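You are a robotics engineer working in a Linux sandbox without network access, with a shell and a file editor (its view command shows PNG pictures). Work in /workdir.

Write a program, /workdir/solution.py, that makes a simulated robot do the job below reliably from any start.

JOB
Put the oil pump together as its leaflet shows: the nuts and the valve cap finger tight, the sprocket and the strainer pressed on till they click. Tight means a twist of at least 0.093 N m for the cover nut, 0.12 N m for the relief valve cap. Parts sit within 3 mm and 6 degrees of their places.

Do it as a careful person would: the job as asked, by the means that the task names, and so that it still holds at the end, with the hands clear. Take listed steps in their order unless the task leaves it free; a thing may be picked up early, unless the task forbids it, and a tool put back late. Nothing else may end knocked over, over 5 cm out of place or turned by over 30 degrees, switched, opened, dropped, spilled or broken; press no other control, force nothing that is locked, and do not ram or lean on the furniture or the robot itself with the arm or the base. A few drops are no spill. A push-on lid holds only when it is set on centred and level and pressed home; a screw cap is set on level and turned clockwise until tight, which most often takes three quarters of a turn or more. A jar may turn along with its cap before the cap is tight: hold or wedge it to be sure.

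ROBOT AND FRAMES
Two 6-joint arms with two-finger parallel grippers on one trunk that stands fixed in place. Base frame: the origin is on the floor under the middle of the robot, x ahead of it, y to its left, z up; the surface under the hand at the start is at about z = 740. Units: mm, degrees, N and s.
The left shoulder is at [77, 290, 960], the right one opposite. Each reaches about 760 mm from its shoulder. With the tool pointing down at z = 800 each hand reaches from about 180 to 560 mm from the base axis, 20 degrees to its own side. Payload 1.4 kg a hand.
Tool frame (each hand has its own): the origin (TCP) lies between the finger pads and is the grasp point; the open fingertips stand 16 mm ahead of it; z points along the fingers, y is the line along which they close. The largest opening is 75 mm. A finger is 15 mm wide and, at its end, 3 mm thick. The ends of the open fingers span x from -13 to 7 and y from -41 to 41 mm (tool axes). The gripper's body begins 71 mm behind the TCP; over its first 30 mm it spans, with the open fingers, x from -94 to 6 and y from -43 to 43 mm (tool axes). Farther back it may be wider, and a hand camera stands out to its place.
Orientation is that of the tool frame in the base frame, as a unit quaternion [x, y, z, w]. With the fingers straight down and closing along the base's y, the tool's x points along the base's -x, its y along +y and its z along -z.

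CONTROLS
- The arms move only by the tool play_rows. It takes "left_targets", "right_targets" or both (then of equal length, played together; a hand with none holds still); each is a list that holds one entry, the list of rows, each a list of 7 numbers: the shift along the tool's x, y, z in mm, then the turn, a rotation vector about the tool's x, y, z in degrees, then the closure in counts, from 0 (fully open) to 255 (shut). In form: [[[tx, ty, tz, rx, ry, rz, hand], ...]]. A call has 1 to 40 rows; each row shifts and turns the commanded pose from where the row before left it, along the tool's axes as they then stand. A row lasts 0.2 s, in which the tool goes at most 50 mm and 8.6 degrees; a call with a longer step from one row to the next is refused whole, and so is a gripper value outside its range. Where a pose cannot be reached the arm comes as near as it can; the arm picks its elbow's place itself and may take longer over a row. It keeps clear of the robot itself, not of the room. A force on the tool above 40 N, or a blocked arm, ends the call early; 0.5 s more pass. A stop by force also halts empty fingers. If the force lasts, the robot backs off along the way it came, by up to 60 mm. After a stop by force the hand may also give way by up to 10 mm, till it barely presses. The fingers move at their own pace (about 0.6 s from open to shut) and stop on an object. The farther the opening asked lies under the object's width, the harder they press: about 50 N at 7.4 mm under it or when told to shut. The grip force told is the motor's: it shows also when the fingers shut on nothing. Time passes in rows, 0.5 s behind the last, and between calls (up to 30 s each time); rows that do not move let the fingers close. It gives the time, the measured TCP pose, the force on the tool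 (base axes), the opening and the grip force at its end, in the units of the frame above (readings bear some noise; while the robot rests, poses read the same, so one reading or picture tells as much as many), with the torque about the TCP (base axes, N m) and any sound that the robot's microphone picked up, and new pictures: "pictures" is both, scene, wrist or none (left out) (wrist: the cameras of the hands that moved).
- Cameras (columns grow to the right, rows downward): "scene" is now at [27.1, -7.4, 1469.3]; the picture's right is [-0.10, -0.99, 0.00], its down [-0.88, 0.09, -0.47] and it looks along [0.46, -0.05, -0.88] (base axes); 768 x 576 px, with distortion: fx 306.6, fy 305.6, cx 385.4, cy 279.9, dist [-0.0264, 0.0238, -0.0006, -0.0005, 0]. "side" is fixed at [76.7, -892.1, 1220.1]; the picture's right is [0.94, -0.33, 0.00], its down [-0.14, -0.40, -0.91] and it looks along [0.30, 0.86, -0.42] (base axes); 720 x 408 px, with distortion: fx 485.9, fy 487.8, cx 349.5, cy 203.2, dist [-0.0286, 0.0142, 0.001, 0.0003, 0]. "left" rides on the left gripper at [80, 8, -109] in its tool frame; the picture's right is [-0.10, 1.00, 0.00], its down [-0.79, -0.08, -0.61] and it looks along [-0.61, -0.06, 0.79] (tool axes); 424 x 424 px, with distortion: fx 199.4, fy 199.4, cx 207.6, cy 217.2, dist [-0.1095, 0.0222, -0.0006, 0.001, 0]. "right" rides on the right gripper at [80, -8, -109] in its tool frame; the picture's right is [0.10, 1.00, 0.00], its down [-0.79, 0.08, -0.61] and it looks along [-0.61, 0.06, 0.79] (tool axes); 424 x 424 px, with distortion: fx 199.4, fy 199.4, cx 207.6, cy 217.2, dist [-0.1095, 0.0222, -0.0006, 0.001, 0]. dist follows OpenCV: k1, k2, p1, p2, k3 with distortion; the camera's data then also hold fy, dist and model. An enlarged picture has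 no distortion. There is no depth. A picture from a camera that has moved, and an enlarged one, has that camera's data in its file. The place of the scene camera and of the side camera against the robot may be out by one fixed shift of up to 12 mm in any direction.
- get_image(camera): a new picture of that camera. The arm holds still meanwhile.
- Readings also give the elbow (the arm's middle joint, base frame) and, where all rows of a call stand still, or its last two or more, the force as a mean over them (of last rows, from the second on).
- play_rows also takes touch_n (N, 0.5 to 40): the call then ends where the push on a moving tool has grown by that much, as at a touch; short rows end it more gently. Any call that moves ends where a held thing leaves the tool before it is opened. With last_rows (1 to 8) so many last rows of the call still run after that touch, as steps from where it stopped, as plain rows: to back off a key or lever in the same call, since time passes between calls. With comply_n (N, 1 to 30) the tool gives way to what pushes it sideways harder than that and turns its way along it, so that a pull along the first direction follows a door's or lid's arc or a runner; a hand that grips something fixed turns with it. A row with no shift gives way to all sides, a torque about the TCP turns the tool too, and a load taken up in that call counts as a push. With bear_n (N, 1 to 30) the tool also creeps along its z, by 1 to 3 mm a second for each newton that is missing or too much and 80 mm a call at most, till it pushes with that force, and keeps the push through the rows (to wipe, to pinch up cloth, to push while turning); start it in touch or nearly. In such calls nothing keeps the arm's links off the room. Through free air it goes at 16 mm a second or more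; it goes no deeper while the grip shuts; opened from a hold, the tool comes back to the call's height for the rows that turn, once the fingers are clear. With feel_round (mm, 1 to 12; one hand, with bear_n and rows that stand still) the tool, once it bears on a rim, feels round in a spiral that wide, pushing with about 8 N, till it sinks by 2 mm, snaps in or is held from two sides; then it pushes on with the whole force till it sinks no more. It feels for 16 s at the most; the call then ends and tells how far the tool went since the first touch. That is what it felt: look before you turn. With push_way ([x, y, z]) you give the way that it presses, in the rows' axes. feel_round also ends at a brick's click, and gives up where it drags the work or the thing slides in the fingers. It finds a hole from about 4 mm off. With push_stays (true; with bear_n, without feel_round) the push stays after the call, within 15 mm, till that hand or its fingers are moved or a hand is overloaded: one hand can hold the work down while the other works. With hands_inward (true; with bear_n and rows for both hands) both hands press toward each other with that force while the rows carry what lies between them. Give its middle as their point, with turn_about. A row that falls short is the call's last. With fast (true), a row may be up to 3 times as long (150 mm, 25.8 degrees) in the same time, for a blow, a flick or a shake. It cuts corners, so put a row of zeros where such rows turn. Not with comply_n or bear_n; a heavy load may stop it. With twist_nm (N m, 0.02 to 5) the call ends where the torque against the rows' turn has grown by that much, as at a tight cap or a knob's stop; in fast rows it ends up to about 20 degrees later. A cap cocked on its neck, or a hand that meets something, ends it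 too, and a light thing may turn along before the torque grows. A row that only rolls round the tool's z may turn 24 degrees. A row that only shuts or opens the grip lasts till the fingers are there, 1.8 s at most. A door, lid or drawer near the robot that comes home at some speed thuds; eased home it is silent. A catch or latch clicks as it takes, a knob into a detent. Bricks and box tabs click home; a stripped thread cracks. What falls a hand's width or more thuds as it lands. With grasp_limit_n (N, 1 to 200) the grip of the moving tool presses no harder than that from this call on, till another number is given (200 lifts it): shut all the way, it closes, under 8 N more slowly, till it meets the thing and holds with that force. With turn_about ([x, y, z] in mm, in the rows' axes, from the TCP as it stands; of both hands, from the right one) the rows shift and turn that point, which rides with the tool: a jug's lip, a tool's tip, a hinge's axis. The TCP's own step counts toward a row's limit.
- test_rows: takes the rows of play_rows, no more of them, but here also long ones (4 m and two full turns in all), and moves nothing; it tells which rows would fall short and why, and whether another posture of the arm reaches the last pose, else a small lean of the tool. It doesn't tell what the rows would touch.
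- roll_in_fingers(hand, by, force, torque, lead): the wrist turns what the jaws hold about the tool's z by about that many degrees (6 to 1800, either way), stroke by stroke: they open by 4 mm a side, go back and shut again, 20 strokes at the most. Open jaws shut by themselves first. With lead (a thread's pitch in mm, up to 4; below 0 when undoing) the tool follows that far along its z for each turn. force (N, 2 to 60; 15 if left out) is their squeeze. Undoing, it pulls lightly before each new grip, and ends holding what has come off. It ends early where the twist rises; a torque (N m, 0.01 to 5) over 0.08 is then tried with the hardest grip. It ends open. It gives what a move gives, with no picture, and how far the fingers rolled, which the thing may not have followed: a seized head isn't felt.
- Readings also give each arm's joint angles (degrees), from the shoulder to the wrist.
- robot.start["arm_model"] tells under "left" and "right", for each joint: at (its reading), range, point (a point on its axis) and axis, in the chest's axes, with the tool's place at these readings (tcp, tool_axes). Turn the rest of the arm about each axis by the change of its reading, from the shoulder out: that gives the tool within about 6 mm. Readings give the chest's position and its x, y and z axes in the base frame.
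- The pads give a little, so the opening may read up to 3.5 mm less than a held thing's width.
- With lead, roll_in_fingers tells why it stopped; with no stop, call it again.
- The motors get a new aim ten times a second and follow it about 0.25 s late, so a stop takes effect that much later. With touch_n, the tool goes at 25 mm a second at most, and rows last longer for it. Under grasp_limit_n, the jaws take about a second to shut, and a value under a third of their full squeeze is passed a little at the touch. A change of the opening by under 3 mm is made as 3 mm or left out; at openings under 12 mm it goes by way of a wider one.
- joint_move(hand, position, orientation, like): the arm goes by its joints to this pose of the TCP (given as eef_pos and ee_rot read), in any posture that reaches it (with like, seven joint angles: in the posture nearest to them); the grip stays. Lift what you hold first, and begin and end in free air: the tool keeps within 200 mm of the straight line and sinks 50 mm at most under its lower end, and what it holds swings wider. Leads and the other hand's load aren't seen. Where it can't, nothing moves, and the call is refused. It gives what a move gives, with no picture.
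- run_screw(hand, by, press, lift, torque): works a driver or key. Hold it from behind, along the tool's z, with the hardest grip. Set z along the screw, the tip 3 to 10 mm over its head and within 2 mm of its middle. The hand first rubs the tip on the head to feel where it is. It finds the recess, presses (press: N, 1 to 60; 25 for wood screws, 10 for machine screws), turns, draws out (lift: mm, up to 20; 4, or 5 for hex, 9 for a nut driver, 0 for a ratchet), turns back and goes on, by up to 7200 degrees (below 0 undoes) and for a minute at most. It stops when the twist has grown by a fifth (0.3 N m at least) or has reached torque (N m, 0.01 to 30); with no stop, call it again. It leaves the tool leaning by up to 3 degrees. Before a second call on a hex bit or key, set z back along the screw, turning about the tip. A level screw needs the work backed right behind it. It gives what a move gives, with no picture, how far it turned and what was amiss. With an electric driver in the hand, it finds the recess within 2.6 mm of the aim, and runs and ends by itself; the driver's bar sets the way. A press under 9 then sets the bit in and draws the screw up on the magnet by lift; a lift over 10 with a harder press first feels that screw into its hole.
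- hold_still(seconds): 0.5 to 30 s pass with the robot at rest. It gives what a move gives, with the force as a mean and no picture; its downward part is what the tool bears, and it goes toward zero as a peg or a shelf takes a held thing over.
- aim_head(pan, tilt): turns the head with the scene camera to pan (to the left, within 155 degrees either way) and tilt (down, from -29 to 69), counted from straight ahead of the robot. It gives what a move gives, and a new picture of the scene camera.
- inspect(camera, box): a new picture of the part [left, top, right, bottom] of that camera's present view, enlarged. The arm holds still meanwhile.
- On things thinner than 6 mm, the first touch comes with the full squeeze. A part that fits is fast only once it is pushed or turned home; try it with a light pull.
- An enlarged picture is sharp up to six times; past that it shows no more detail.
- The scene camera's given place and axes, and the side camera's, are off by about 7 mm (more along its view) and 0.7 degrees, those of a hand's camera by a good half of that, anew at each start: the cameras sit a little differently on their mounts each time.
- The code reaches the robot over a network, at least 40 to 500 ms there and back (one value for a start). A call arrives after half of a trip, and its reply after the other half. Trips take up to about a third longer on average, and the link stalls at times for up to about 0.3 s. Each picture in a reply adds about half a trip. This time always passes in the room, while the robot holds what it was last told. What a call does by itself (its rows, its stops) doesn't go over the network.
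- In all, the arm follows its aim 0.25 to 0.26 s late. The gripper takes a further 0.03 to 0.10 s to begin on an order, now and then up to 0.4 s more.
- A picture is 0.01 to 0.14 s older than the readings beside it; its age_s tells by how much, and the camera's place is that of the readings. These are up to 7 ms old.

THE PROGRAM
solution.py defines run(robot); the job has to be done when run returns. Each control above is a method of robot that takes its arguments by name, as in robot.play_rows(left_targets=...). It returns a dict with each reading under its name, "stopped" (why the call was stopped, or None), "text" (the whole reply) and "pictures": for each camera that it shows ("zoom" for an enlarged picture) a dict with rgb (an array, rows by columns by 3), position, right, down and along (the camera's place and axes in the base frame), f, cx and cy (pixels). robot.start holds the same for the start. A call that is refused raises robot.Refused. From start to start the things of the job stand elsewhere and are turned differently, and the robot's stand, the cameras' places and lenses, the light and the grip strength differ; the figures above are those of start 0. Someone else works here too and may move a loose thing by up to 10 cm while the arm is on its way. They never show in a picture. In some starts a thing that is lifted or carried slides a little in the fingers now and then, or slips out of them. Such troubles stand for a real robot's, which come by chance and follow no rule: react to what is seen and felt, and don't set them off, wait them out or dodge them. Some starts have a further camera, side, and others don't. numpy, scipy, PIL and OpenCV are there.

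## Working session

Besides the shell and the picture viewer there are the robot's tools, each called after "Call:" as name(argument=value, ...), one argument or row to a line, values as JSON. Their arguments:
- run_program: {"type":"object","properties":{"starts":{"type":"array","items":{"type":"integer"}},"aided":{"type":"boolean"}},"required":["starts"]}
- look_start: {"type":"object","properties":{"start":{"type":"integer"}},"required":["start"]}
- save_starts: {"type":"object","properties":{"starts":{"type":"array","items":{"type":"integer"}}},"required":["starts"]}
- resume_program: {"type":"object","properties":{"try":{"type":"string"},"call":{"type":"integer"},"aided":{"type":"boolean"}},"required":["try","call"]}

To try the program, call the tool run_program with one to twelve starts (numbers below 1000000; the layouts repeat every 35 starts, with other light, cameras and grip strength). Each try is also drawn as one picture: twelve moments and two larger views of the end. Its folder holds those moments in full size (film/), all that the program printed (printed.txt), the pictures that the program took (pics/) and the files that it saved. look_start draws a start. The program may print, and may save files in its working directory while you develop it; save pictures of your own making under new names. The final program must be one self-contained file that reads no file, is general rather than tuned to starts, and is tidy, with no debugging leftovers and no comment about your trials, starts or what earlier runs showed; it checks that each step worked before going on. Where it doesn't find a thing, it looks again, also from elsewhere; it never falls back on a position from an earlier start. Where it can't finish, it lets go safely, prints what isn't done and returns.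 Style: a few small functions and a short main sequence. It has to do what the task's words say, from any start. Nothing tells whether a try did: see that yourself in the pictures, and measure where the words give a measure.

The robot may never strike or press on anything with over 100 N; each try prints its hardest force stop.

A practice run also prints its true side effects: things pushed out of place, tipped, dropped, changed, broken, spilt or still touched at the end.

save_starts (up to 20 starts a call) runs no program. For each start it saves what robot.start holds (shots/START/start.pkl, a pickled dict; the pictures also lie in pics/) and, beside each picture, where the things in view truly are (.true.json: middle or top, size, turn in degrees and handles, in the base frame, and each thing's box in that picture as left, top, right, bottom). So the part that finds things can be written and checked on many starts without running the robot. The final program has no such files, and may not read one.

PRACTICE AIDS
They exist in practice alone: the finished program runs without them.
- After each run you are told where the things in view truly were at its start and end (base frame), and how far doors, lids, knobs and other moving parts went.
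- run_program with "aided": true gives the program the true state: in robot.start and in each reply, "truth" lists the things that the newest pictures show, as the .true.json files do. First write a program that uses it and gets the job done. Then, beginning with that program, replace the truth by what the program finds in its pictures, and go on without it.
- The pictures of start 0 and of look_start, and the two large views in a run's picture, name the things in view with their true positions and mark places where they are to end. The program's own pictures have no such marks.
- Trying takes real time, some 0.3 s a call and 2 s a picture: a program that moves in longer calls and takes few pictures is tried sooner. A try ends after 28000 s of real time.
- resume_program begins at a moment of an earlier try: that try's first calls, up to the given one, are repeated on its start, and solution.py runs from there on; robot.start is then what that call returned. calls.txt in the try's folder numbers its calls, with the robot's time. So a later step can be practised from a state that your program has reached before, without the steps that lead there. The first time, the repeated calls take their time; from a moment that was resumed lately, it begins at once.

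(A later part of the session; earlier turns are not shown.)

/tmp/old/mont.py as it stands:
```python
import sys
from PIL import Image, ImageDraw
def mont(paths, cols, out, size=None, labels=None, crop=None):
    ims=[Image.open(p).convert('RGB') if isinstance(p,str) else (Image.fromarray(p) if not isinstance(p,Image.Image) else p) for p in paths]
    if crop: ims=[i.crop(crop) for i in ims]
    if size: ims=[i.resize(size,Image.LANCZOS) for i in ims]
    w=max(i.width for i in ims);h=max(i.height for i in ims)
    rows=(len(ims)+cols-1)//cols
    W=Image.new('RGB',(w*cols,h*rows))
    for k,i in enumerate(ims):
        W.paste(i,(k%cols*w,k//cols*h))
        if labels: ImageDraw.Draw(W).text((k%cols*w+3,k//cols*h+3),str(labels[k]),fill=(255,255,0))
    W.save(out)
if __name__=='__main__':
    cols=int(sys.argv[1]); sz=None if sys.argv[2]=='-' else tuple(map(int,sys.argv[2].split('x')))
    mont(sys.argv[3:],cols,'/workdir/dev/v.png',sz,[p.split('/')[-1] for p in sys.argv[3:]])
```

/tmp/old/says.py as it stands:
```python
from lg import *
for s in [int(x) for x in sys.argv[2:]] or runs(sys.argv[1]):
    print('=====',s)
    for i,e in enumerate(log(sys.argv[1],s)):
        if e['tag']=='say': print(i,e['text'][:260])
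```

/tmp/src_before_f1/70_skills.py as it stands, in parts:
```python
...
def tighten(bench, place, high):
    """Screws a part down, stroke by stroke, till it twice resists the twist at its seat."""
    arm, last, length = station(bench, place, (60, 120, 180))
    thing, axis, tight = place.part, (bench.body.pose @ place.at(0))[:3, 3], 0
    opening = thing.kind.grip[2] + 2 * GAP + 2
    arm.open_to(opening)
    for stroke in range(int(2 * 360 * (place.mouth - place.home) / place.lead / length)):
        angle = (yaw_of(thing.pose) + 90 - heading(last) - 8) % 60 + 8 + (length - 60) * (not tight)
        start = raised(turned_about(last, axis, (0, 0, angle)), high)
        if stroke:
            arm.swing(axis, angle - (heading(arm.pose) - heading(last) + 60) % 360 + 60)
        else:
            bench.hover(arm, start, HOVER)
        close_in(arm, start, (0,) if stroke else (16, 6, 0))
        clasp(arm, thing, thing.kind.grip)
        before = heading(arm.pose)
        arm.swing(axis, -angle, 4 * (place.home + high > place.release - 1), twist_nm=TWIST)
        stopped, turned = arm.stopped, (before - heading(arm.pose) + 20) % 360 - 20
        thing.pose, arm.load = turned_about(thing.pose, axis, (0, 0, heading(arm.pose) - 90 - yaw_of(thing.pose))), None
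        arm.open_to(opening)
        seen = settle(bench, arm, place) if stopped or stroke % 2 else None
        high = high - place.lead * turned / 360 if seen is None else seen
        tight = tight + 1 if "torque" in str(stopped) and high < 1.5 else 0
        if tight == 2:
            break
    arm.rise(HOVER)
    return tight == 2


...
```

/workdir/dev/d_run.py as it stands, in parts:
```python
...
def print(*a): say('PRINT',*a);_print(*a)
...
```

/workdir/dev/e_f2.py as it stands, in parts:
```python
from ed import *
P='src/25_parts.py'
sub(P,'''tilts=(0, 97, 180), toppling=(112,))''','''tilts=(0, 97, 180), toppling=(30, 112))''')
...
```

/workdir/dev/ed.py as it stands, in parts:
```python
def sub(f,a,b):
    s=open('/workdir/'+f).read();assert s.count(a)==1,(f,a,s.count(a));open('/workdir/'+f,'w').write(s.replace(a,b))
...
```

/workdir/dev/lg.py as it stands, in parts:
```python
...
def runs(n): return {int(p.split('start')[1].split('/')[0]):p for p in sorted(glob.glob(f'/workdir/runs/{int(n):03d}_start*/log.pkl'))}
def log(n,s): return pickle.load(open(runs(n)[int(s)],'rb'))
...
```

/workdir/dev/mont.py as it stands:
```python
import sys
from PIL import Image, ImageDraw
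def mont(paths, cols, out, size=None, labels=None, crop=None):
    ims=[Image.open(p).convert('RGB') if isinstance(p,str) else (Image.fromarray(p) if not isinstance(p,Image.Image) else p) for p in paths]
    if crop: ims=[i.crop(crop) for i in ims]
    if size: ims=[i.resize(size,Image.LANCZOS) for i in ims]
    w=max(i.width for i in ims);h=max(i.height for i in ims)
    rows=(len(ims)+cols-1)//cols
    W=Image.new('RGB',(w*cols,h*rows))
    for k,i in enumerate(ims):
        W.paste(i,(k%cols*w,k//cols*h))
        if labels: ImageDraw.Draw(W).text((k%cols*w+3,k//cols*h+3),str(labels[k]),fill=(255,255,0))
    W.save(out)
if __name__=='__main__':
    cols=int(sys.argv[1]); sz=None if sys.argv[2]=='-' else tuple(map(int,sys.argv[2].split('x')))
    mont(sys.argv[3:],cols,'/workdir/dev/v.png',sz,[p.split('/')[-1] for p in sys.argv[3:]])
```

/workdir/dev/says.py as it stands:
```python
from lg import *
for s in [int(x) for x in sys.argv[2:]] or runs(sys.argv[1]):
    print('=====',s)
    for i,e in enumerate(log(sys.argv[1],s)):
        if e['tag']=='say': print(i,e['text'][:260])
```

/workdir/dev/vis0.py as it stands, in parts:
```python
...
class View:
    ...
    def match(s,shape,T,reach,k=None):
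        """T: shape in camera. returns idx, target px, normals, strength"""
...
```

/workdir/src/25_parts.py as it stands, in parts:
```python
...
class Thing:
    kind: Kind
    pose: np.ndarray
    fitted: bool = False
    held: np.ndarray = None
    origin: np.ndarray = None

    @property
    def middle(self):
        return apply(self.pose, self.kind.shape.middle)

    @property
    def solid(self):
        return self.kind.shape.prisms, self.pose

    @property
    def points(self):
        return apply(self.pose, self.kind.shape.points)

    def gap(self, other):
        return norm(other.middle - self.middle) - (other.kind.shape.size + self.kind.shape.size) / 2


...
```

```bash
cd /workdir/dev; export OPENBLAS_NUM_THREADS=1; python3 says.py 34 487 | awk '/>> valve cap/{f=1} f' | head -60 | cut -c1-220
```

```text
833 >> valve cap t 1522.8
836   recognised valve cap 1.91 [ 472.  -328.4  743.2] tilt 0 low 743.2
837   moved by [0.6 0.6 3.2] True
839 plan valve cap right final=True grip 11.5 tilt 0>0 cost 5.1 lean 8>8 q [-3. 47. 88. 37.  1.  2.] [ 33.  51.  62.  59.  -6. -41.] 0.1s
860   fed [-0.2  0.   5.1]: at [93.  -0.3 70.3] tilt 0.2 yaw 159 F [3.4, 1.2, 5.8] Mz 0.03 w 20.7 lag 11.4  
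862   stroke 149 of 150 Mz0 0.03: at [93.3 -0.2 69.4] tilt 0.2 yaw 10 F [0.5, -0.5, 5.6] Mz 0.05 w 20.7 lag 12.5  
868   seen 0.78 high 4.2 [94.3  0.2 70.2  0.2 -0.3 10.1]
876   stroke 160 of 160 Mz0 -0.01: at [93.4 -0.6 69.3] tilt 0.6 yaw -150 F [1.5, 0.3, 3.3] Mz 0.01 w 20.7 lag 6.6  
882   stroke 180 of 180 Mz0 -0.03: at [94.3  0.  69. ] tilt 0.2 yaw -149 F [1.0, 1.0, 1.6] Mz 0.04 w 20.7 lag 2.9  
886   seen 0.81 high 4.0 [93.4 -0.2 70.  -0.1  0.1 30.8]
891   stroke 180 of 181 Mz0 -0.03: at [94.1  0.1 69.3] tilt 0.6 yaw -149 F [1.0, 0.8, 0.5] Mz 0.05 w 20.7 lag -1.8  
897   stroke 180 of 181 Mz0 -0.03: at [95.2  0.3 69.1] tilt 0.5 yaw -149 F [1.3, 1.0, 0.7] Mz 0.04 w 20.7 lag -4.8  
901   seen 0.81 high 2.5 [93.4 -0.  68.5 -0.1 -0.  31.1]
908   stroke 181 of 181 Mz0 -0.01: at [95.5  0.5 67.7] tilt 0.5 yaw -149 F [1.1, -0.2, 0.1] Mz 0.05 w 20.7 lag -3.2  
914   stroke 52 of 181 Mz0 0.00: at [94.5  1.  68. ] tilt 0.4 yaw -21 F [-1.0, -0.3, 0.1] Mz -0.03 w 20.7 lag 0.0 stopped in row 8 (right hand): the torqu 
918   seen 0.74 high -0.1 [ 94.4  -0.3  65.9   0.1  -0.2 159.1]
923   stroke 0 of 9 Mz0 0.05: at [93.4 -1.5 65.8] tilt 0.6 yaw 159 F [-1.4, -1.2, 0.1] Mz -0.09 w 20.9 lag 0.0 stopped in row 2 (right hand): the torqu 
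927   seen 0.76 high 1.9 [93.1 -0.3 67.9 -0.3  0.1 39.3]
935   stroke 1 of 129 Mz0 -0.02: at [94.3  1.3 67.4] tilt 0.2 yaw 39 F [0.3, 0.7, 0.8] Mz 0.0 w 20.7 lag 0.0 stopped in row 2 (right hand): the torqu 
939   seen 0.75 high 0.6 [ 94.9  -0.3  66.6   0.4   0.2 159.6]
944   stroke 0 of 10 Mz0 0.01: at [94.4 -0.5 66.6] tilt 0.3 yaw 159 F [1.1, 0.0, 0.5] Mz -0.04 w 20.7 lag 0.0 stopped in row 2 (right hand): the torqu 
948   seen 0.77 high 1.7 [93.3 -0.1 67.7 -0.1 -0.1 39.3]
954   stroke 0 of 129 Mz0 0.03: at [94.5  0.6 67.7] tilt 0.1 yaw 39 F [-0.1, -0.2, 1.2] Mz -0.03 w 20.7 lag 0.0 stopped in row 2 (right hand): the torqu 
958   seen 0.73 high -0.2 [ 94.4  -0.3  65.8   0.2  -0.2 159.1]
963   stroke -0 of 9 Mz0 0.03: at [93.6 -0.4 66. ] tilt 0.4 yaw 159 F [0.4, 1.1, 0.3] Mz -0.06 w 20.9 lag 0.0 stopped in row 2 (right hand): the torqu 
967   seen 0.78 high 1.6 [93.4 -0.1 67.6 -0.1 -0.1 39.4]
975   stroke 1 of 129 Mz0 0.00: at [93.8  1.4 67.2] tilt 0.1 yaw 39 F [0.1, 0.7, 1.8] Mz -0.14 w 20.7 lag 0.0 stopped in row 2 (right hand): the torqu 
979   seen 0.76 high 1.0 [ 95.    0.1  67.   -0.    0.6 159.6]
984   stroke 0 of 10 Mz0 0.01: at [94.1 -0.9 66.5] tilt 0.4 yaw 159 F [-4.1, -1.7, 0.3] Mz -0.11 w 20.9 lag 0.0 stopped in row 2 (right hand): the torqu 
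988   seen 0.76 high 2.0 [93.2 -0.4 68.  -0.2  0.2 39.4]
993   stroke 0 of 129 Mz0 -0.05: at [94.2  0.8 67.5] tilt 0.2 yaw 39 F [0.5, 0.6, 2.1] Mz 0.03 w 20.7 lag 0.0 stopped in row 2 (right hand): the torqu 
997   seen 0.75 high 0.9 [ 95.1  -0.1  66.9   0.    0.4 159.6]
1002   stroke -0 of 10 Mz0 -0.04: at [94.7 -0.3 66.8] tilt 0.3 yaw 159 F [0.2, -0.1, 0.1] Mz -0.06 w 20.7 lag 0.0 stopped in row 2 (right hand): the torqu 
1006   seen 0.77 high 1.8 [93.3 -0.2 67.8 -0.1 -0.1 39.3]
1012   stroke 1 of 129 Mz0 -0.02: at [93.6  1.1 68. ] tilt 0.2 yaw 39 F [-0.1, 1.1, 1.6] Mz -0.02 w 20.9 lag 0.0 stopped in row 2 (right hand): the torqu 
1016   seen 0.76 high 1.0 [ 95.1  -0.1  67.    0.2   0.5 159.7]
1018 PRINT Attempt 1 at the valve cap: the valve cap is not home.
1029 survey 11 parts ['strainer 75']
1030 >> valve cap t 1824.1
1034   seen 0.76 high 0.8 [ 94.2  -0.   66.8  -0.3  -0.2 159.3]
1043   stroke 0 of 129 Mz0 0.00: at [94.7  0.6 67. ] tilt 0.4 yaw 159 F [0.2, 0.3, 1.3] Mz -0.02 w 20.7 lag 0.0 stopped in row 2 (right hand): the torqu 
1047   seen 0.74 high -0.1 [ 94.3  -0.4  65.9   0.1  -0.3 159.1]
1052   stroke -0 of 9 Mz0 0.06: at [93.9 -1.2 65.9] tilt 0.5 yaw 159 F [0.0, 0.4, 0.6] Mz -0.01 w 20.7 lag 0.0 stopped in row 2 (right hand): the torqu 
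1056   seen 0.77 high 1.7 [93.4 -0.2 67.7 -0.1 -0.  39.2]
1061   stroke 0 of 129 Mz0 -0.03: at [94.6  0.8 67.8] tilt 0.2 yaw 39 F [-0.4, 0.1, 1.9] Mz -0.03 w 20.7 lag 0.0 stopped in row 2 (right hand): the torqu 
1065   seen 0.75 high -0.1 [ 94.3  -0.4  65.9   0.1  -0.3 159.1]
1070   stroke -0 of 9 Mz0 0.04: at [93.5 -1.  65.9] tilt 0.4 yaw 159 F [-0.9, -0.9, -0.3] Mz -0.03 w 20.7 lag 0.0 stopped in row 2 (right hand): the torqu 
1074   seen 0.77 high 1.7 [93.4 -0.2 67.7  0.  -0.2 39.3]
1079   stroke 1 of 129 Mz0 -0.01: at [94.3  0.8 67.1] tilt 0.2 yaw 39 F [-1.3, 0.2, 1.1] Mz -0.04 w 20.7 lag 0.0 stopped in row 2 (right hand): the torqu 
1083   seen 0.75 high 0.7 [ 94.8  -0.5  66.7   0.4   0.1 159.6]
1089   stroke 0 of 10 Mz0 -0.02: at [94.7 -0.2 66.4] tilt 0.1 yaw 159 F [-1.5, -0.3, 0.5] Mz -0.08 w 20.7 lag 0.0 stopped in row 2 (right hand): the torqu 
1093   seen 0.76 high 1.8 [93.3 -0.1 67.8 -0.1 -0.1 39.3]
1099   stroke 0 of 129 Mz0 0.01: at [93.3  1.  67.8] tilt 0.2 yaw 39 F [3.0, 3.1, 1.5] Mz -0.08 w 20.7 lag 0.0 stopped in row 2 (right hand): the torqu 
1103   seen 0.73 high 0.9 [ 95.1  -0.   66.9   0.1   0.5 159.6]
1111   stroke 0 of 10 Mz0 -0.01: at [94.8  0.1 67. ] tilt 0.3 yaw 159 F [0.4, -0.4, -0.4] Mz -0.05 w 20.7 lag 0.0 stopped in row 2 (right hand): the torqu 
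1115   seen 0.77 high 2.0 [93.1 -0.4 68.  -0.2  0.1 39.2]
1122   stroke 0 of 129 Mz0 -0.03: at [92.1  0.6 68.3] tilt 0.2 yaw 39 F [5.6, 2.4, -0.8] Mz 0.03 w 20.7 lag 0.0 stopped in row 2 (right hand): the torqu 
1126   seen 0.73 high 0.1 [ 94.6  -0.5  66.1  -0.   -0.2 159. ]
1131   stroke 0 of 9 Mz0 0.03: at [93.9 -0.7 65.9] tilt 0.2 yaw 159 F [0.3, -1.1, -0.1] Mz 0.0 w 20.9 lag 0.0 stopped in row 2 (right hand): the torqu 
1135   seen 0.77 high 1.8 [93.3 -0.2 67.8 -0.1 -0.1 39.3]Exception ignored on flushing sys.stdout:
BrokenPipeError: [Errno 32] Broken pipe
```

```bash
cd /workdir/dev; export OPENBLAS_NUM_THREADS=1; python3 says.py 34 486 | awk '/>> valve cap/{f=1} f' | head -75 | cut -c1-220
```

```text
804 >> valve cap t 1519.5
807   recognised valve cap 1.05 [ 639.4 -286.5  747.1] tilt 45 low 742.1
808   moved by [ 14.9  -8.2 -12.9] True
810 plan valve cap right final=False grip 11.5 tilt 45>46 cost 21.2 lean 27>23 q [ 4. 67. 50. 35.  9. -3.] [44. 57. 67. 53. 22. 93.] 2.1s
830   fed [1.2 0.9 8.4]: at [-168.   117.2    5.6] tilt 46.0 yaw 117 F [2.2, 2.4, 0.8] Mz 0.0 w 20.7 lag 7.8  
837   recognised valve cap 1.89 [436.   26.2 740.5] tilt 0 low 740.5
838   moved by [-4.   6.3 -1.7] True
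840 plan valve cap right final=True grip 11.5 tilt 0>0 cost 1.3 lean 0>0 q [37. 59. 65. 53. -1. 84.] [ 29.  -1. 140.  39.  -1. -93.] 0.1s
851 PRINT Attempt 1 at the valve cap: the valve cap is not seen in the hand.
862 survey 11 parts ['sprocket 29', 'strainer 74']
863 >> valve cap t 1636.3
866   recognised valve cap 1.86 [430.   27.6 740.1] tilt 0 low 740.1
867   moved by [-1.6  1.2  0.1] True
869 plan valve cap right final=True grip 11.5 tilt 0>0 cost 1.3 lean 0>0 q [37. 58. 67. 52. -1. 85.] [ 29.  -1. 140.  39.  -1. -92.] 0.1s
894   fed [-0.1 -0.4  4.7]: at [95.4  0.4 68.8] tilt 0.1 yaw -82 F [-5.3, 1.1, 14.1] Mz 0.0 w 21.0 lag 11.4  
896   stroke 179 of 180 Mz0 0.00: at [94.3 -1.1 68.3] tilt 0.6 yaw 99 F [-0.7, -2.6, 13.7] Mz 0.04 w 21.0 lag 12.8  
902   seen 0.74 high 5.2 [93.8 -0.1 71.2  0.1 -0.  98.1]
910   stroke 148 of 148 Mz0 -0.01: at [95.6 -1.1 70.6] tilt 0.5 yaw -50 F [1.0, -2.0, 5.4] Mz 0.03 w 20.7 lag 5.0  
917   stroke 179 of 180 Mz0 0.00: at [95.5 -1.  70.3] tilt 0.7 yaw -169 F [-0.5, -0.4, 1.6] Mz 0.05 w 20.7 lag 1.3  
921   seen 0.76 high 4.2 [93.8 -0.1 70.2 -0.1 -0.  11.5]
926   stroke 181 of 182 Mz0 -0.06: at [95.7 -1.1 69.6] tilt 0.7 yaw -170 F [0.6, -0.7, 3.9] Mz 0.02 w 20.7 lag 2.7  
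932   stroke 179 of 180 Mz0 0.01: at [95.3 -1.1 70.2] tilt 0.9 yaw -169 F [-1.5, 0.2, -1.0] Mz -0.03 w 20.7 lag -1.4  
936   seen 0.73 high 2.5 [93.9  0.  68.5 -0.1  0.  11. ]
941   stroke 180 of 181 Mz0 -0.01: at [95.  -1.3 68.4] tilt 1.5 yaw -169 F [0.1, 0.1, 0.5] Mz 0.02 w 20.7 lag -1.0  
947   stroke 34 of 181 Mz0 0.01: at [95.  -0.4 68.7] tilt 0.7 yaw -23 F [0.6, 0.8, 0.9] Mz -0.07 w 20.7 lag 0.0 stopped in row 6 (right hand): the torqu 
951   seen 0.76 high 1.2 [ 95.1  -0.1  67.2   0.4   0.4 157.7]
956   stroke 0 of 28 Mz0 0.01: at [96.8 -0.6 66.9] tilt 0.2 yaw 158 F [-1.0, 0.4, -0.3] Mz -0.08 w 20.7 lag 0.0 stopped in row 2 (right hand): the torqu 
960   seen 0.80 high 3.0 [93.6 -0.6 69.   0.3  0.2 38.1]
965   stroke 0 of 148 Mz0 -0.07: at [94.8  0.1 68.9] tilt 0.5 yaw 38 F [2.3, 1.1, 2.1] Mz -0.12 w 20.7 lag 0.0 stopped in row 2 (right hand): the torqu 
969   seen 0.78 high 1.1 [ 95.1  -0.3  67.1   0.5   0.3 157.9]
974   stroke 0 of 28 Mz0 0.00: at [95.8 -1.  67.2] tilt 0.8 yaw 157 F [-0.8, 0.2, 0.0] Mz -0.01 w 20.7 lag 0.0 stopped in row 2 (right hand): the torqu 
978   seen 0.79 high 3.5 [93.5 -0.7 69.5  0.5  0.  38.1]
983   stroke 1 of 148 Mz0 -0.02: at [94.5  0.1 69.4] tilt 0.3 yaw 38 F [1.5, 0.4, 1.6] Mz -0.06 w 20.7 lag 0.0 stopped in row 2 (right hand): the torqu 
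987   seen 0.79 high 1.2 [ 95.2  -0.5  67.2   0.3   0.2 157.8]
992   stroke 0 of 28 Mz0 0.04: at [96.4 -0.8 67.2] tilt 0.1 yaw 158 F [-0.7, -0.5, 0.1] Mz -0.04 w 20.7 lag 0.0 stopped in row 2 (right hand): the torqu 
996   seen 0.80 high 3.1 [93.5 -0.6 69.1  0.4  0.1 38. ]
1001   stroke 1 of 148 Mz0 -0.02: at [94.3  0.  69.3] tilt 0.4 yaw 38 F [1.3, 0.6, 2.0] Mz -0.03 w 20.7 lag 0.0 stopped in row 2 (right hand): the torqu 
1005   seen 0.77 high 1.1 [ 95.1  -0.4  67.1   0.4   0.3 157.8]
1010   stroke 0 of 28 Mz0 -0.01: at [96.7 -0.7 66.9] tilt 0.3 yaw 158 F [-1.2, -0.3, 0.0] Mz -0.08 w 20.7 lag 0.0 stopped in row 2 (right hand): the torqu 
1014   seen 0.79 high 3.3 [93.5 -0.6 69.3  0.3  0.2 38. ]
1019   stroke 0 of 148 Mz0 -0.05: at [94.3 -0.1 69.2] tilt 0.5 yaw 38 F [2.7, 0.7, 1.2] Mz -0.04 w 20.7 lag 0.0 stopped in row 2 (right hand): the torqu 
1023   seen 0.78 high 1.1 [ 95.   -0.7  67.1   0.4   0.2 157.7]
1028   stroke 0 of 28 Mz0 0.02: at [95.7 -1.3 67.1] tilt 1.0 yaw 157 F [-0.7, 0.4, 0.5] Mz -0.08 w 20.7 lag 0.0 stopped in row 2 (right hand): the torqu 
1032   seen 0.81 high 3.0 [93.5 -0.6 69.   0.5  0.  38.2]
1037   stroke 1 of 148 Mz0 0.00: at [94.5 -0.  69. ] tilt 0.1 yaw 38 F [1.5, 0.8, 2.0] Mz -0.1 w 20.7 lag 0.0 stopped in row 2 (right hand): the torqu 
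1041   seen 0.76 high 1.3 [ 95.2  -0.6  67.3   0.3   0.2 157.9]
1043 PRINT Attempt 2 at the valve cap: the valve cap is not home.
1054 survey 11 parts ['sprocket 29', 'strainer 74']
1055 >> valve cap t 1956.6
1059   seen 0.75 high 2.6 [ 93.8   0.4  68.6   0.   -0.4 157.7]
1068   stroke 0 of 148 Mz0 0.00: at [94.2  0.1 69. ] tilt 0.4 yaw 158 F [2.3, 1.2, 2.4] Mz -0.07 w 20.7 lag 0.0 stopped in row 2 (right hand): the torqu 
1072   seen 0.77 high 1.1 [ 95.1  -0.5  67.1   0.5   0.3 157.9]
1077   stroke -0 of 28 Mz0 -0.03: at [95.9 -1.5 67.5] tilt 0.4 yaw 158 F [-2.2, 0.8, -0.2] Mz -0.07 w 20.7 lag 0.0 stopped in row 2 (right hand): the torqu 
1081   seen 0.80 high 3.1 [93.6 -0.6 69.1  0.5  0.  38. ]
1086   stroke 0 of 148 Mz0 0.00: at [94.4 -0.  69. ] tilt 0.4 yaw 38 F [1.2, 1.2, 1.7] Mz -0.06 w 20.7 lag 0.0 stopped in row 2 (right hand): the torqu 
1090   seen 0.79 high 1.1 [ 95.   -0.3  67.1   0.3   0.4 157.7]
1095   stroke 0 of 28 Mz0 0.00: at [95.7 -1.2 67.1] tilt 0.8 yaw 157 F [0.3, -0.6, -1.1] Mz 0.01 w 20.7 lag 0.0 stopped in row 2 (right hand): the torqu 
1099   seen 0.80 high 3.0 [93.6 -0.6 69.   0.4  0.  38.1]
1104   stroke 0 of 148 Mz0 0.02: at [94.4  0.1 69. ] tilt 0.4 yaw 38 F [1.1, 1.7, 1.4] Mz -0.08 w 20.7 lag 0.0 stopped in row 2 (right hand): the torqu 
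1108   seen 0.78 high 1.3 [ 95.1  -0.5  67.3   0.3   0.2 158. ]
1113   stroke 0 of 28 Mz0 -0.01: at [95.3 -1.9 67.1] tilt 0.5 yaw 157 F [-3.2, 0.0, 0.2] Mz 0.04 w 21.0 lag 0.0 stopped in row 2 (right hand): the torqu 
1117   seen 0.78 high 3.8 [93.3 -0.8 69.8  0.6  0.1 38. ]
1122   stroke 1 of 148 Mz0 -0.09: at [94.7 -0.2 69.8] tilt 0.7 yaw 37 F [0.7, 1.2, 2.8] Mz -0.04 w 20.7 lag 0.0 stopped in row 2 (right hand): the torqu 
1126   seen 0.78 high 1.1 [ 95.1  -0.4  67.1   0.4   0.2 157.7]
1131   stroke -0 of 28 Mz0 0.07: at [95.8 -1.4 66.9] tilt 0.7 yaw 158 F [-1.9, 1.1, -0.5] Mz -0.04 w 20.7 lag 0.0 stopped in row 2 (right hand): the torqu 
1135   seen 0.79 high 2.7 [93.6 -0.8 68.7  0.3  0.1 38. ]
1140   stroke 1 of 148 Mz0 -0.02: at [94.3  0.2 68.5] tilt 0.4 yaw 38 F [1.4, 0.8, 2.1] Mz -0.07 w 20.7 lag 0.0 stopped in row 2 (right hand): the torqu 
1144   seen 0.77 high 1.0 [ 95.1  -0.5  67.    0.5   0.2 157.8]
1149   stroke -0 of 28 Mz0 0.03: at [95.8 -1.8 66.8] tilt 0.6 yaw 158 F [-2.1, -1.1, 0.0] Mz -0.04 w 20.7 lag 0.0 stopped in row 2 (right hand): the torqu 
1153   seen 0.81 high 3.4 [93.4 -0.6 69.4  0.4  0.2 38. ]
1158   stroke 1 of 148 Mz0 0.00: at [94.4 -0.1 69.3] tilt 0.3 yaw 38 F [0.7, 1.0, 2.6] Mz -0.03 w 20.7 lag 0.0 stopped in row 2 (right hand): the torqu 
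1162   seen 0.77 high 1.0 [ 95.   -0.5  67.    0.4   0.3 157.7]
1167   stroke 0 of 28 Mz0 0.03: at [96.2 -1.3 67.3] tilt 0.4 yaw 158 F [-2.7, -0.5, 0.2] Mz 0.05 w 20.7 lag 0.0 stopped in row 2 (right hand): the torqu 
1171   seen 0.81 high 3.4 [93.4 -0.6 69.4  0.5  0.  38.6]
1176   stroke 1 of 149 Mz0 -0.07: at [93.9  0.1 69.4] tilt 0.8 yaw 38 F [1.3, 1.5, 1.4] Mz -0.03 w 20.7 lag 0.0 stopped in row 2 (right hand): the torqu 
```

```bash
cd /workdir/dev; export OPENBLAS_NUM_THREADS=1; cat lg.py | head -20; cat > t_turn.py <<'EOF'
from lg import *
import re,glob,collections
rows=collections.defaultdict(list)
for n in (29,30,31,32,33,34):
  for s in runs(str(n)):
    try: L=[e['text'] for e in log(str(n),s) if e['tag']=='say']
    except Exception as e: print(n,s,'nolog');continue
    cur=None;segs=[]
    for t in L:
        m=re.match(r'>> (.*) t ',t)
        if m:
            if cur and cur['open'] and cur['kind']==m[1]: cur['ev'].append('|');cur['open']=False
            else: cur=dict(kind=m[1],ev=[],open=False,tot=0,stops=[]);segs.append(cur)
        if t.startswith('PRINT Attempt') and cur: cur['open']=True
        m=re.match(r'\s+stroke (-?\d+) of (\d+)',t)
        if m and cur:
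            cur['tot']+=int(m[1])
            if 'stopped' in t: cur['stops'].append([cur['tot'],None,'torq' in t])
        m=re.match(r'\s+seen (\S+) high (\S+)',t)
        if m and cur and cur['stops'] and cur['stops'][-1][1] is None: cur['stops'][-1][1]=float(m[2])
    for c in segs:
        if c['kind'] in('nut','valve cap') and c['stops']: rows[c['kind']].append((n,s,c))
for k,R in rows.items():
    tot=np.array([c['tot'] for _,_,c in R]);print(k,len(R),'total pct',np.percentile(tot,[0,2,10,50,90,98,100]))
    H=np.array([h for _,_,c in R for _,h,_ in c['stops'][-2:] if h is not None and h>-50]);print('  high at end',np.percentile(H,[0,2,10,50,90,98,100]).round(1))
    med=np.median(tot)
    for n,s,c in R:
        if len(c['stops'])>2 or abs(c['tot']-med)>120 or c['stops'][0][0]<c['tot']-30: print('  ',n,s,c['tot'],''.join(c['ev']),[(a,h)+(() if q else ('F',)) for a,h,q in c['stops'][:6]],len(c['stops']))
EOF
python3 t_turn.py
```

```text
from lib import *
import sys,pickle,glob
sys.path.insert(0,'/workdir/dev')
from mont import mont
np.set_printoptions(precision=1,suppress=True,linewidth=200)
KINDS={'oil pump body':BODY,'drive gear':DRIVE,'idler gear':IDLER,'pump cover':COVER,'relief plunger':PLUNGER,'relief spring':SPRING,'cover nut':NUT,'drive sprocket':SPROCKET,'relief valve cap':CAP,'pickup strainer':STRAINER,'gear board':GEAR_BOARD,'valve board':VALVE_BOARD}
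SH={k:v.shape for k,v in KINDS.items()};SH['pads']=PADS;SH['platform']=PLATFORM.kind.shape
def runs(n): return {int(p.split('start')[1].split('/')[0]):p for p in sorted(glob.glob(f'/workdir/runs/{int(n):03d}_start*/log.pkl'))}
def log(n,s): return pickle.load(open(runs(n)[int(s)],'rb'))
def view(e):
    C=e['camera'];v=View(dict(rgb=cv2.imdecode(e['jpg'],1),right=C[:3,0],down=C[:3,1],along=C[:3,2],position=C[:3,3],f=e['focal'][0],fy=e['focal'][1],cx=e['centre'][0],cy=e['centre'][1]),C)
    v.screens=[(SH[n].prisms if n else fingers(e['w']),T) for n,T in e['screens'] if n or 'pose' in e];return v
def overlay(e,size=424,raw=False,guess=False):
    v=view(e);k=size/v.rgb.shape[1];im=cv2.resize(v.rgb,None,fx=k,fy=k,interpolation=cv2.INTER_CUBIC)
    for name,G,sc,T in [] if raw else e['fits']:
        if name not in SH: continue
        if name=='pads': v.screens=[]
        for P,col in [(G,(255,0,255))]*guess+[(T,(0,255,0))]:
            for p in v.trace(SH[name],P,500)[1]: cv2.circle(im,tuple(int(round(c)) for c in ((p+.5)*k-.5)*8),4,col,-1,cv2.LINE_AA,3)
    return im
nut 117 total pct [2003.  2039.8 2169.6 2181.  2184.  2217.8 2297. ]
  high at end [-0.6 -0.3 -0.1  0.3  0.8  1.   1.2]
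   29 166 2050  [(2047, 0.3), (2050, 1.1)] 2
   29 166 2013  [(2010, -0.3), (2013, 0.3)] 2
   29 201 2003  [(2000, 0.8), (2003, 1.1)] 2
   29 261 2035  [(2032, 0.8), (2035, 0.7)] 2
   34 479 2181  [(2173, 0.1), (2176, 3.5), (2178, 0.4), (2181, 0.2)] 4
   34 481 2179  [(166, 7.7), (2174, 0.9), (2179, 0.2)] 3
valve cap 38 total pct [ 902.   976.  1078.  1081.  1084.  1111.1 1120. ]
  high at end [-2.2 -1.2 -0.8  0.5  1.   1.5  3.4]
   29 166 902  [(899, 0.4), (902, 0.5)] 2
   33 472 1084  [(1079, -0.1), (1082, 1.8), (1083, 0.0), (1084, 1.7), (1084, 0.1), (1084, 0.8)] 6
   33 474 1082  [(1077, 0.2), (1081, 1.9), (1082, 0.2), (1082, 0.4)] 4
   33 476 1085  [(1082, 1.8), (1082, 1.8), (1082, 1.8), (1082, 1.9), (1083, 1.6), (1084, 1.4)] 7
   34 486 1108 ||||||| [(1080, 1.2), (1080, 3.0), (1080, 1.1), (1080, 3.5), (1081, 1.2), (1081, 3.1)] 107
   34 487 1120 ||||||| [(1082, -0.1), (1082, 1.9), (1083, 0.6), (1083, 1.7), (1083, -0.2), (1083, 1.6)] 123
```

```bash
cd /workdir/dev; export OPENBLAS_NUM_THREADS=1; cat > e_f4.py <<'EOF'
from ed import *
P='src/25_parts.py'
sub(P,'''    origin: np.ndarray = None
''','''    origin: np.ndarray = None
    screwed: float = 0
''')
S='src/70_skills.py'
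sub(S,'''    """Screws a part down, stroke by stroke, till it twice resists the twist at its seat."""''',
'''    """Screws a part down, stroke by stroke, till it twice resists the twist at its seat.
    It is at its seat when it is seen there, or near there after the turns that its thread takes."""''')
sub(S,'''        high = high - place.lead * turned / 360 if seen is None else seen
        tight = tight + 1 if "torque" in str(stopped) and high < 1.5 else 0
''','''        high = high - place.lead * turned / 360 if seen is None else seen
        thing.screwed += place.lead * turned / 360
        down = high < (5 if place.release - thing.screwed < place.home + 1.5 else 1.5)
        tight = tight + 1 if "torque" in str(stopped) and down else 0
''')
EOF
python3 e_f4.py; python3 build.py lib; python3 says.py 34 480 | grep -n "PRINT" -B8 | cut -c1-200 | head -30; python3 says.py 34 486 | grep "PRINT Attempt 1" -B9 | cut -c1-200 | head -40;  python3 says.py 34 469 | awk '/>> strainer/{f=1} f' | cut -c1-200 | head -30
```

```text
74-471   stroke 180 of 181 Mz0 0.03: at [-46.4  29.5  62.6] tilt 0.7 yaw -59 F [1.5, 0.6, 0.5] Mz 0.03 w 11.9 lag 1.8  
75-475   seen 0.74 high 1.6 [-45.6  29.5  62.1   0.2  -0.1 121.7]
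76-480   stroke 181 of 182 Mz0 0.01: at [-46.2  29.   61.4] tilt 0.7 yaw -59 F [-1.0, -0.5, 0.3] Mz -0.01 w 11.9 lag -3.1  
77-488   stroke 74 of 181 Mz0 0.03: at [-46.   29.1  62.2] tilt 0.6 yaw 47 F [-0.2, 0.8, -0.6] Mz -0.05 w 11.9 lag 0.0 stopped in row 11 (right hand): the torq 
78-492   seen 0.73 high 0.7 [ -45.1   30.4   61.2   -0.2    0.  -132.9]
79-499   stroke 4 of 47 Mz0 0.00: at [-45.2  28.9  60.9] tilt 0.2 yaw -137 F [-1.9, -0.2, -0.3] Mz -0.18 w 11.9 lag 0.0 stopped in row 2 (right hand): the torqu 
80-503   seen 0.73 high 0.0 [-46.1  29.8  60.5   0.7  -0.1 162.9]
81-505 >> nut t 817.8
82:507 PRINT Attempt 1 at the nut: the right arm did not arrive: it was held up.
--
156-926   moved by [0.7 3.5 0.9] True
157-928 plan strainer right final=True grip 56 tilt 75>0 cost 7.6 lean 24>51 q [  7.  49.  92.  55.  14. -33.] [ 40.  26. 114.  -5.  32.  37.] 0.0s
158-949   fed [ 1.5  0.7 -0.2]: at [-93.6  -0.6  38.8] tilt 0.4 yaw 167 F [0.9, -0.2, -0.1] Mz 0.01 w 46.5 lag 0.7  
159-955   seen 0.59 high 2.7 [-93.3  -0.2  34.7  -0.2   0.2 166.5]
160-963   push 4: at [-92.4  -0.7  33.4] tilt 0.4 yaw 167 F [1.6, 1.1, 5.1] Mz 0.0 w 46.5 lag 13.8  
161-965   push 8: at [-91.3  -1.2  32.1] tilt 0.6 yaw 167 F [-0.6, -0.7, 8.4] Mz 0.02 w 46.2 lag 28.3  
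162-967   push 12: at [-90.6  -1.9  30.8] tilt 0.7 yaw 167 F [0.1, 1.0, 11.1] Mz -0.01 w 46.2 lag 42.4  
163-969   push 16: at [-90.5  -1.9  28.5] tilt 0.7 yaw 167 F [0.1, 0.6, 16.1] Mz 0.02 w 46.2 lag 54.9  snap
164:974 PRINT The oil pump is assembled.
296   stroke 181 of 182 Mz0 -0.02: at [47.7 -1.2 61.5] tilt 1.2 yaw -149 F [-0.8, -1.0, 1.4] Mz 0.05 w 12.0 lag -0.8  
302   stroke 81 of 181 Mz0 -0.01: at [48.   0.4 61.6] tilt 0.8 yaw -50 F [0.4, 0.2, 2.5] Mz -0.04 w 12.0 lag 0.0 stopped in row 12 (right hand): the torq 
306   seen 0.74 high 0.1 [ 47.1  -0.1  60.6   0.1  -0.1 129.7]
311   stroke 4 of 40 Mz0 0.06: at [48.7 -0.3 60.4] tilt 0.3 yaw 125 F [-1.8, 0.9, 0.0] Mz -0.13 w 12.0 lag 0.0 stopped in row 3 (right hand): the torqu 
315   seen 0.73 high 0.5 [47.  -0.3 61.   0.3  0.3 64.5]
317 >> nut t 601.6
321   recognised nut 0.17 [566.1 -65.5 749.3] tilt 100 low 739.8
324   recognised nut 0.07 [549.9 -68.6 748.7] tilt 95 low 739.8
325   moved by [0. 0. 0.] False
327 PRINT Attempt 1 at the nut: the nut is not where it was.
--
657   fed [-0.3  0.1 -0.7]: at [94.1 -1.1 59.7] tilt 0.3 yaw 123 F [-0.2, -0.5, -0.7] Mz -0.02 w 14.4 lag 0.6  
664 >> spring t 1249.2
667   recognised spring 1.14 [ 403.3 -173.9  747.3] tilt 89 low 740.3
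668   moved by [-0.2 -1.2  0.3] True
670 plan spring right final=True grip 16 tilt 89>0 cost 11.3 lean 31>58 q [ 36.  67.  64.  71.  17. -32.] [-17.   3. 151.  25. -58. -91.] 0.0s
694   fed [ 0.6 -1.1 13.2]: at [93.6  0.8 71.9] tilt 0.9 yaw 167 F [1.1, -0.2, 4.0] Mz -0.02 w 12.6 lag 9.2  
696   fed [-0.4 -2.1 13.3]: at [94.7 -0.1 71.9] tilt 0.5 yaw 167 F [0.0, 0.7, 4.9] Mz -0.04 w 12.6 lag 9.2  
698   fed [-1.  -1.3 13.3]: at [94.  -0.8 71.9] tilt 0.7 yaw 167 F [-0.2, 1.1, 4.7] Mz 0.01 w 12.6 lag 9.3  
712   fed [ 3.2 -2.1  0.5]: at [95.3  3.9 58.3] tilt 0.9 yaw 169 F [0.9, -1.8, 1.1] Mz -0.04 w 12.6 lag 1.7  
721 PRINT Attempt 1 at the spring: the spring is not seen in its place.
--
797   fed [ 0.2 -0.5 -0.8]: at [94.7 -2.1 59.1] tilt 0.2 yaw -169 F [-0.3, -0.3, -0.6] Mz 0.0 w 12.6 lag 0.3  
804 >> valve cap t 1519.5
807   recognised valve cap 1.05 [ 639.4 -286.5  747.1] tilt 45 low 742.1
808   moved by [ 14.9  -8.2 -12.9] True
810 plan valve cap right final=False grip 11.5 tilt 45>46 cost 21.2 lean 27>23 q [ 4. 67. 50. 35.  9. -3.] [44. 57. 67. 53. 22. 93.] 2.1s
830   fed [1.2 0.9 8.4]: at [-168.   117.2    5.6] tilt 46.0 yaw 117 F [2.2, 2.4, 0.8] Mz 0.0 w 20.7 lag 7.8  
837   recognised valve cap 1.89 [436.   26.2 740.5] tilt 0 low 740.5
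838   moved by [-4.   6.3 -1.7] True
840 plan valve cap right final=True grip 11.5 tilt 0>0 cost 1.3 lean 0>0 q [37. 59. 65. 53. -1. 84.] [ 29.  -1. 140.  39.  -1. -93.] 0.1s
851 PRINT Attempt 1 at the valve cap: the valve cap is not seen in the hand.
1189 >> strainer t 1759.2
1193   recognised strainer 1.05 [ 398.9 -344.2  748.4] tilt 73 low 740.2
1194   moved by [-4.4 -0.5  1.6] True
1196 plan strainer right final=True grip 56 tilt 73>0 cost 9.4 lean 16>57 q [-23.  61.  64.  71. -11.  38.] [45. 62. 57.  8.  2.  2.] 0.0s
1218   fed [1.  1.4 8.9]: at [-92.8   2.5  51. ] tilt 1.6 yaw -58 F [-1.5, -2.5, 4.3] Mz 0.0 w 46.2 lag 12.8  
1220   fed [2.  2.1 8.8]: at [-93.3   3.5  50.8] tilt 1.7 yaw -58 F [-2.7, -1.6, 3.5] Mz 0.04 w 46.2 lag 12.6  
1222   fed [ 1.7  1.6 -4.9]: at [-92.9   3.2  37.1] tilt 1.5 yaw -58 F [-1.5, -0.5, -1.1] Mz 0.01 w 46.2 lag -1.0  
1229   seen 0.48 high 1.9 [-91.8  -0.7  33.9  -0.6  -0.1 -58.7]
1238   push 4: at [-93.5  -0.4  33.2] tilt 0.4 yaw -59 F [1.0, 0.4, 5.0] Mz 0.02 w 46.7 lag 13.6  
1240   push 8: at [-93.6  -0.8  32.2] tilt 0.6 yaw -59 F [-1.1, 0.1, 7.0] Mz 0.0 w 46.7 lag 27.1  
1242   push 12: at [-93.5  -1.5  31.4] tilt 0.7 yaw -59 F [-1.0, -0.2, 10.2] Mz 0.02 w 46.7 lag 40.4  
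1244   push 16: at [-93.7  -1.8  30.2] tilt 0.9 yaw -59 F [-0.6, 0.6, 15.4] Mz 0.05 w 46.7 lag 52.6  
1246   push 20: at [-94.1  -1.7  28.7] tilt 0.8 yaw -59 F [-0.2, -0.9, 19.1] Mz 0.07 w 46.7 lag 64.2  snap
1251 PRINT The oil pump is assembled.
```

```bash
cd /workdir/dev; export OPENBLAS_NUM_THREADS=1; python3 lg.py t 34 480 500 512 | cut -c1-420; sed -n 20,60p lg.py
```

```text
500 r mount/tighten/open_to [435.5 -93.9 811.7] F [0.6 0.7 0.1] Mz -0.02 w 25.1  
501 LOOK sight_body [('oil pump body', 0.65, '[ 0.7  0.8  0.2 -0.1 -0.2  0. ]')]
502 LOOK settle [('cover nut', 0.73, '[ 0.   0.2  0.  -0.1 -0.5 -0.3]')]
503   seen 0.73 high 0.0 [-46.1  29.8  60.5   0.7  -0.1 162.9]
504 r rise/slide/slide [434.6 -95.2 839. ] err [-1.  -1.3 -2.6] F [-1.1  0.  -1.1] Mz 0.02 w 25.1  
505 >> nut t 817.8
506 r overlook/move/travel [ 657.4 -322.7  819.1] F [-6.4  1.9  0.5] Mz -0.02 w 25.1  
507 PRINT Attempt 1 at the nut: the right arm did not arrive: it was held up.
508 r fill/clear_hands/ease [ 658.3 -322.3  820.5] F [ 3.3 -0.5 -0.8] Mz 0.01 w 25.1  
509 r fill/clear_hands/open_to [ 656.  -322.1  817.3] F [-1.9  0.9 -1.3] Mz 0.01 w 35.0  
510 r rise/slide/slide [ 656.7 -321.1  844. ] err [ 0.7  1.1 -3.3] F [-1.1  0.7  0. ] Mz 0.03 w 35.0  
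511 r survey/park/travel [ 172.1 -387.1 1010.9] F [1.4 0.4 1.1] Mz -0.04 w 35.0  
    return im
def looks(L,idx,cols=4,size=424,**k):
    mont([overlay(L[i],size,**k) for i in idx],cols,'/workdir/dev/v.png',None,[f"{i} {L[i]['by'][-1]} "+' '.join(f"{f[2]:.2f}" for f in L[i]['fits']) for i in idx])
def table(L,a=0,b=None,short=False):
    for i,e in list(enumerate(L))[a:b]:
        if e['tag']=='say': print(i,e['text'])
        elif e['tag']=='look': print(i,'LOOK',e['by'][-1],[(f[0],round(f[2],2),str(twist(frame(-apply(f[1],SH[f[0]].middle))@f[3]@inv(f[1])@frame(apply(f[1],SH[f[0]].middle))))) for f in e['fits'] if f[0] in SH][:3])
        elif e['tag']=='move' and not short: print(i,e['hand'][0],'/'.join(x for x in e['by'][-5:] if x not in('play','follow','note'))[-24:],apply(e['pose'],PINCH),*(('err',apply(e['pose'],PINCH)-apply(e['wantpose'],PINCH)) if 'wantpose' in e else ()),'F',np.array(e['F']),'Mz',e['M'][2],'w',e['w'],(e['stopped'] or '')[:90],e['extra'] or '')
if __name__=='__main__':
    L=log(sys.argv[2],sys.argv[3]);A=[int(x) for x in sys.argv[4:]]
    if sys.argv[1]=='t': table(L,*A)
    elif sys.argv[1]=='s': table(L,*A,short=True)
    else:
        idx=[i for i,e in list(enumerate(L))[slice(*A) if len(A)==2 else slice(None)] if e['tag']=='look'] if len(A) in(0,2) else A
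        looks(L,idx,cols=min(len(idx),5 if len(idx)>8 else 4),size=380 if len(idx)>8 else 424,raw=sys.argv[1]=='r',guess=sys.argv[1]=='g')
```

```bash
cd /workdir/dev; export OPENBLAS_NUM_THREADS=1; cat > t_high.py <<'EOF'
from lg import *
import re,collections
H=collections.defaultdict(list);P=collections.Counter()
for n in (28,29,30,31,32,33,34):
  for s in runs(str(n)):
    L=[e['text'] for e in log(str(n),s) if e['tag']=='say'];k=None
    for t in L:
        m=re.match(r'>> (.*) t ',t)
        if m: k=m[1];first=True
        m=re.match(r'\s+seen (\S+) high (\S+)',t)
        if m and first: H[k].append((float(m[2]),float(m[1]),n,s));first=False
        m=re.match(r'PRINT Attempt (\d) at the (.*?): (.*)',t)
        if m and n>=32: P[m[2],m[3][:70],m[1] if m[1]<'3' else '3+']+=1
for k,v in H.items():
    h=np.array([x[0] for x in v]);ok=h>-50
    print(k,len(v),'unseen',(~ok).sum(),np.percentile(h[ok],[0,5,50,95,100]).round(1),'score',np.percentile([x[1] for x in v],[0,5,50]).round(2))
for k,c in sorted(P.items()): print(c,k)
EOF
python3 t_high.py; cat ../src/60_calibrate.py
```

```text
drive gear 58 unseen 0 [-1.2 -1.  -0.   0.4  0.8] score [0.5 0.6 0.6]
idler gear 52 unseen 0 [-1.9 -0.7  0.   1.4  1.8] score [0.5 0.5 0.6]
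cover 48 unseen 0 [-0.9 -0.4  0.1  0.6  0.9] score [0.6 0.6 0.7]
nut 142 unseen 0 [6.  6.7 7.5 8.3 8.7] score [0.6 0.7 0.8]
valve cap 59 unseen 0 [-0.1  1.5  4.3  5.7  6.3] score [0.7 0.7 0.8]
sprocket 44 unseen 0 [-0.5  0.2  0.9  1.9  2.5] score [0.6 0.6 0.7]
strainer 44 unseen 1 [-0.3 -0.1  1.1  2.4  2.7] score [0.1 0.5 0.7]
1 ('cover', 'the cover is not seen in the hand.', '1')
1 ('cover', 'the cover is not where it was.', '1')
1 ('cover', 'the left arm did not arrive: stopped in row 18 (left hand): the held t', '1')
1 ('cover', 'the left arm did not arrive: stopped in row 4 (left hand): the held th', '1')
1 ('cover', 'the left arm did not arrive: stopped in row 7 (left hand): the held th', '1')
1 ('drive gear', 'the left arm did not arrive: it was held up.', '1')
1 ('drive gear', 'the left arm did not arrive: it was held up.', '2')
1 ('drive gear', 'the left arm did not arrive: it was held up.', '3+')
1 ('idler gear', 'no way was found to bring the idler gear to its place.', '1')
3 ('idler gear', 'the idler gear is not where it was.', '1')
1 ('idler gear', 'the left arm did not arrive: stopped in row 3 (left hand): the held th', '2')
1 ('idler gear', 'the left arm did not arrive: stopped in row 4 (left hand): the held th', '1')
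1 ('idler gear', 'the left arm did not arrive: stopped in row 5 (left hand): the held th', '1')
3 ('nut', 'the nut is not where it was.', '1')
1 ('nut', 'the right arm did not arrive: it was held up.', '1')
1 ('spring', 'the spring is not seen in its place.', '1')
3 ('spring', 'the spring is not where it was.', '1')
1 ('strainer', 'the left arm did not arrive: stopped in row 7 (left hand): the held th', '1')
1 ('strainer', 'the right arm did not arrive: stopped in row 14 (right hand): the held', '1')
1 ('strainer', 'the strainer could not be brought to its place.', '2')
6 ('strainer', 'the strainer could not be brought to its place.', '3+')
1 ('strainer', 'the strainer is not seen in its place.', '2')
1 ('strainer', 'the strainer is not seen in the hand.', '1')
2 ('strainer', 'the strainer is not where it was.', '1')
1 ('valve cap', 'the valve cap is not home.', '1')
2 ('valve cap', 'the valve cap is not home.', '2')
12 ('valve cap', 'the valve cap is not home.', '3+')
1 ('valve cap', 'the valve cap is not seen in the hand.', '1')
2 ('valve cap', 'the valve cap is not where it was.', '1')
# ---------------------------------------------------------------- calibration

def viewpoints(arm, point, relief, far, clear):
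    """Joint angles from which the hand's camera sees a point, and the camera's places from that point."""
    uniform, n = RANDOM.uniform, 6000
    tools = spin(2, uniform(-180, 180, n)) @ spin(1, uniform(140, 210, n)) @ spin(0, uniform(-20, 20, n))
    eyes = -tools[:, :3, :3] @ unit(np.array([-0.42, 0, 0.9])) * uniform(*far, (n, 1))
    tools[:, :3, 3] = point + eyes - tools[:, :3, :3] @ arm.mount[:3, 3]
    q = arm.solve(tools)
    outward = q[:, 0] * arm.side
    fit = (leeway(q) > 4) & (q[:, 2] > 45) & (outward > -76) & (outward < 45 + 60 * (point[0] < 200))
    fit[fit] = relief.headroom(tools[fit], finger_points(OPEN)) > clear
    return q[fit], eyes[fit]


def varied(q, eyes, count):
    """So many of the viewpoints: near ones, in postures as unlike each other as may be."""
    distance = norm(eyes, axis=1)
    chosen = [q[distance.argmin()]] if len(q) else []
    while 0 < len(chosen) < count:
        apart = np.min([norm((q - other) * (2, 2, 2, 1, 1, 0.6), axis=1) for other in chosen], 0)
        chosen.append(q[(apart - 0.3 * distance).argmax()])
    return sorted(chosen, key=lambda q: q[5])


def adjust(arm, body, pads, sights):
    """Fits the arm's foot, joint offsets and camera to what the camera saw: its own pads, and
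    the body from several postures.  Returns by how many mm each sight is missed."""
    spread = np.r_[14, 12, 3, 0.6, 0.6, [2.5] * 6, [3.5] * 3, [0.3] * 3, 0.007]
    centre = frame(body.kind.shape.middle)
    q, seen = (np.array(column) for column in zip(*sights))
    seen = seen @ centre

    def misses(x):
        x = x * spread
        arm.foot, arm.offsets = arm.stand @ frame(x[:3], (*x[3:5], 0)), x[5:11]
        arm.mount, arm.magnify = frame(x[11:14]) @ arm.bracket @ frame(turn=x[14:17]), 1 + x[17]
        deep = np.ones((4, 4))
        deep[2, 3] = arm.magnify
        gaps = inv(body.pose @ centre) @ arm.tool(q) @ arm.mount @ (seen * deep)
        turns = Rotation.from_matrix(gaps[:, :3, :3]).as_rotvec(degrees=True)
        return np.r_[gaps[:, :3, 3].ravel() / 0.6, turns.ravel() / 0.15,
                     (apply(arm.mount, pads * deep[:3, 3]) - PINCH) / 0.25, x / spread]

    x = least_squares(misses, np.zeros(18), max_nfev=15).x
    x = least_squares(misses, x, loss="soft_l1", f_scale=1.5, max_nfev=25).x
    return 0.6 * norm(misses(x)[:3 * len(q)].reshape(-1, 3), axis=1)


def calibrate(arm, body, relief, screens):
    """Learns where the hand and its camera truly are, by looking at the body from all round."""
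    sights, pads = [], None
    arm.open_to(OPEN)
    postures, eyes = viewpoints(arm, body.middle, relief, (240, 420), 60)
    ahead = arm.tool(postures)[:, 0, 3] > 200
    for q in varied(postures[ahead], eyes[ahead], 8):
        with suppress(Trouble):  # a posture that it gets to instead serves as well
            travel(arm, q, relief)
        if pads is None:
            view = arm.look(apply(arm.pose, PINCH), 105)
            view.screens = []
            score, T = view.locate(PADS, view.depths(arm.pose, 12, 9), 9, (4, 4, 4, 0.3, 0.3, 0.3), level=False)
            pads = apply(inv(view.camera) @ T, PINCH) if score > 0.6 else None
        view = arm.look(body.middle, 290 if sights else 350, screens)
        guesses = [turned_about(T, body.middle, (0, 0, yaw)) for T in view.depths(body.pose, 20, 3) for yaw in (-4, 0, 4)]
        score, T = view.locate(BODY.shape, guesses, 80, (25, 25, 25, 6, 6, 6), level=False, rough=25)
        if score > 0.48:
            seen = inv(view.camera) @ T
            seen[2, 3] /= arm.magnify
            sights.append((arm.q, seen))
            if pads is not None:
                misses = adjust(arm, body, pads, sights)
    if pads is None or len(sights) < 4 or np.sort(misses)[-2] > 4:
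        raise Trouble(f"the {arm.name} hand's camera could not be calibrated")
    arm.calibrated = True


def find_platform(arms):
    """The robot's own platform in the scene camera's frame, whose shift the calibrated arms tell."""
    q = np.array([0, 20, 110, 50, 0, 0])
    shift = np.mean([arm.tool(q) - arm.stand @ forward(q) for arm in arms], 0)[:2, 3]
    return Thing(PLATFORM.kind, frame((*shift, 0)))
```

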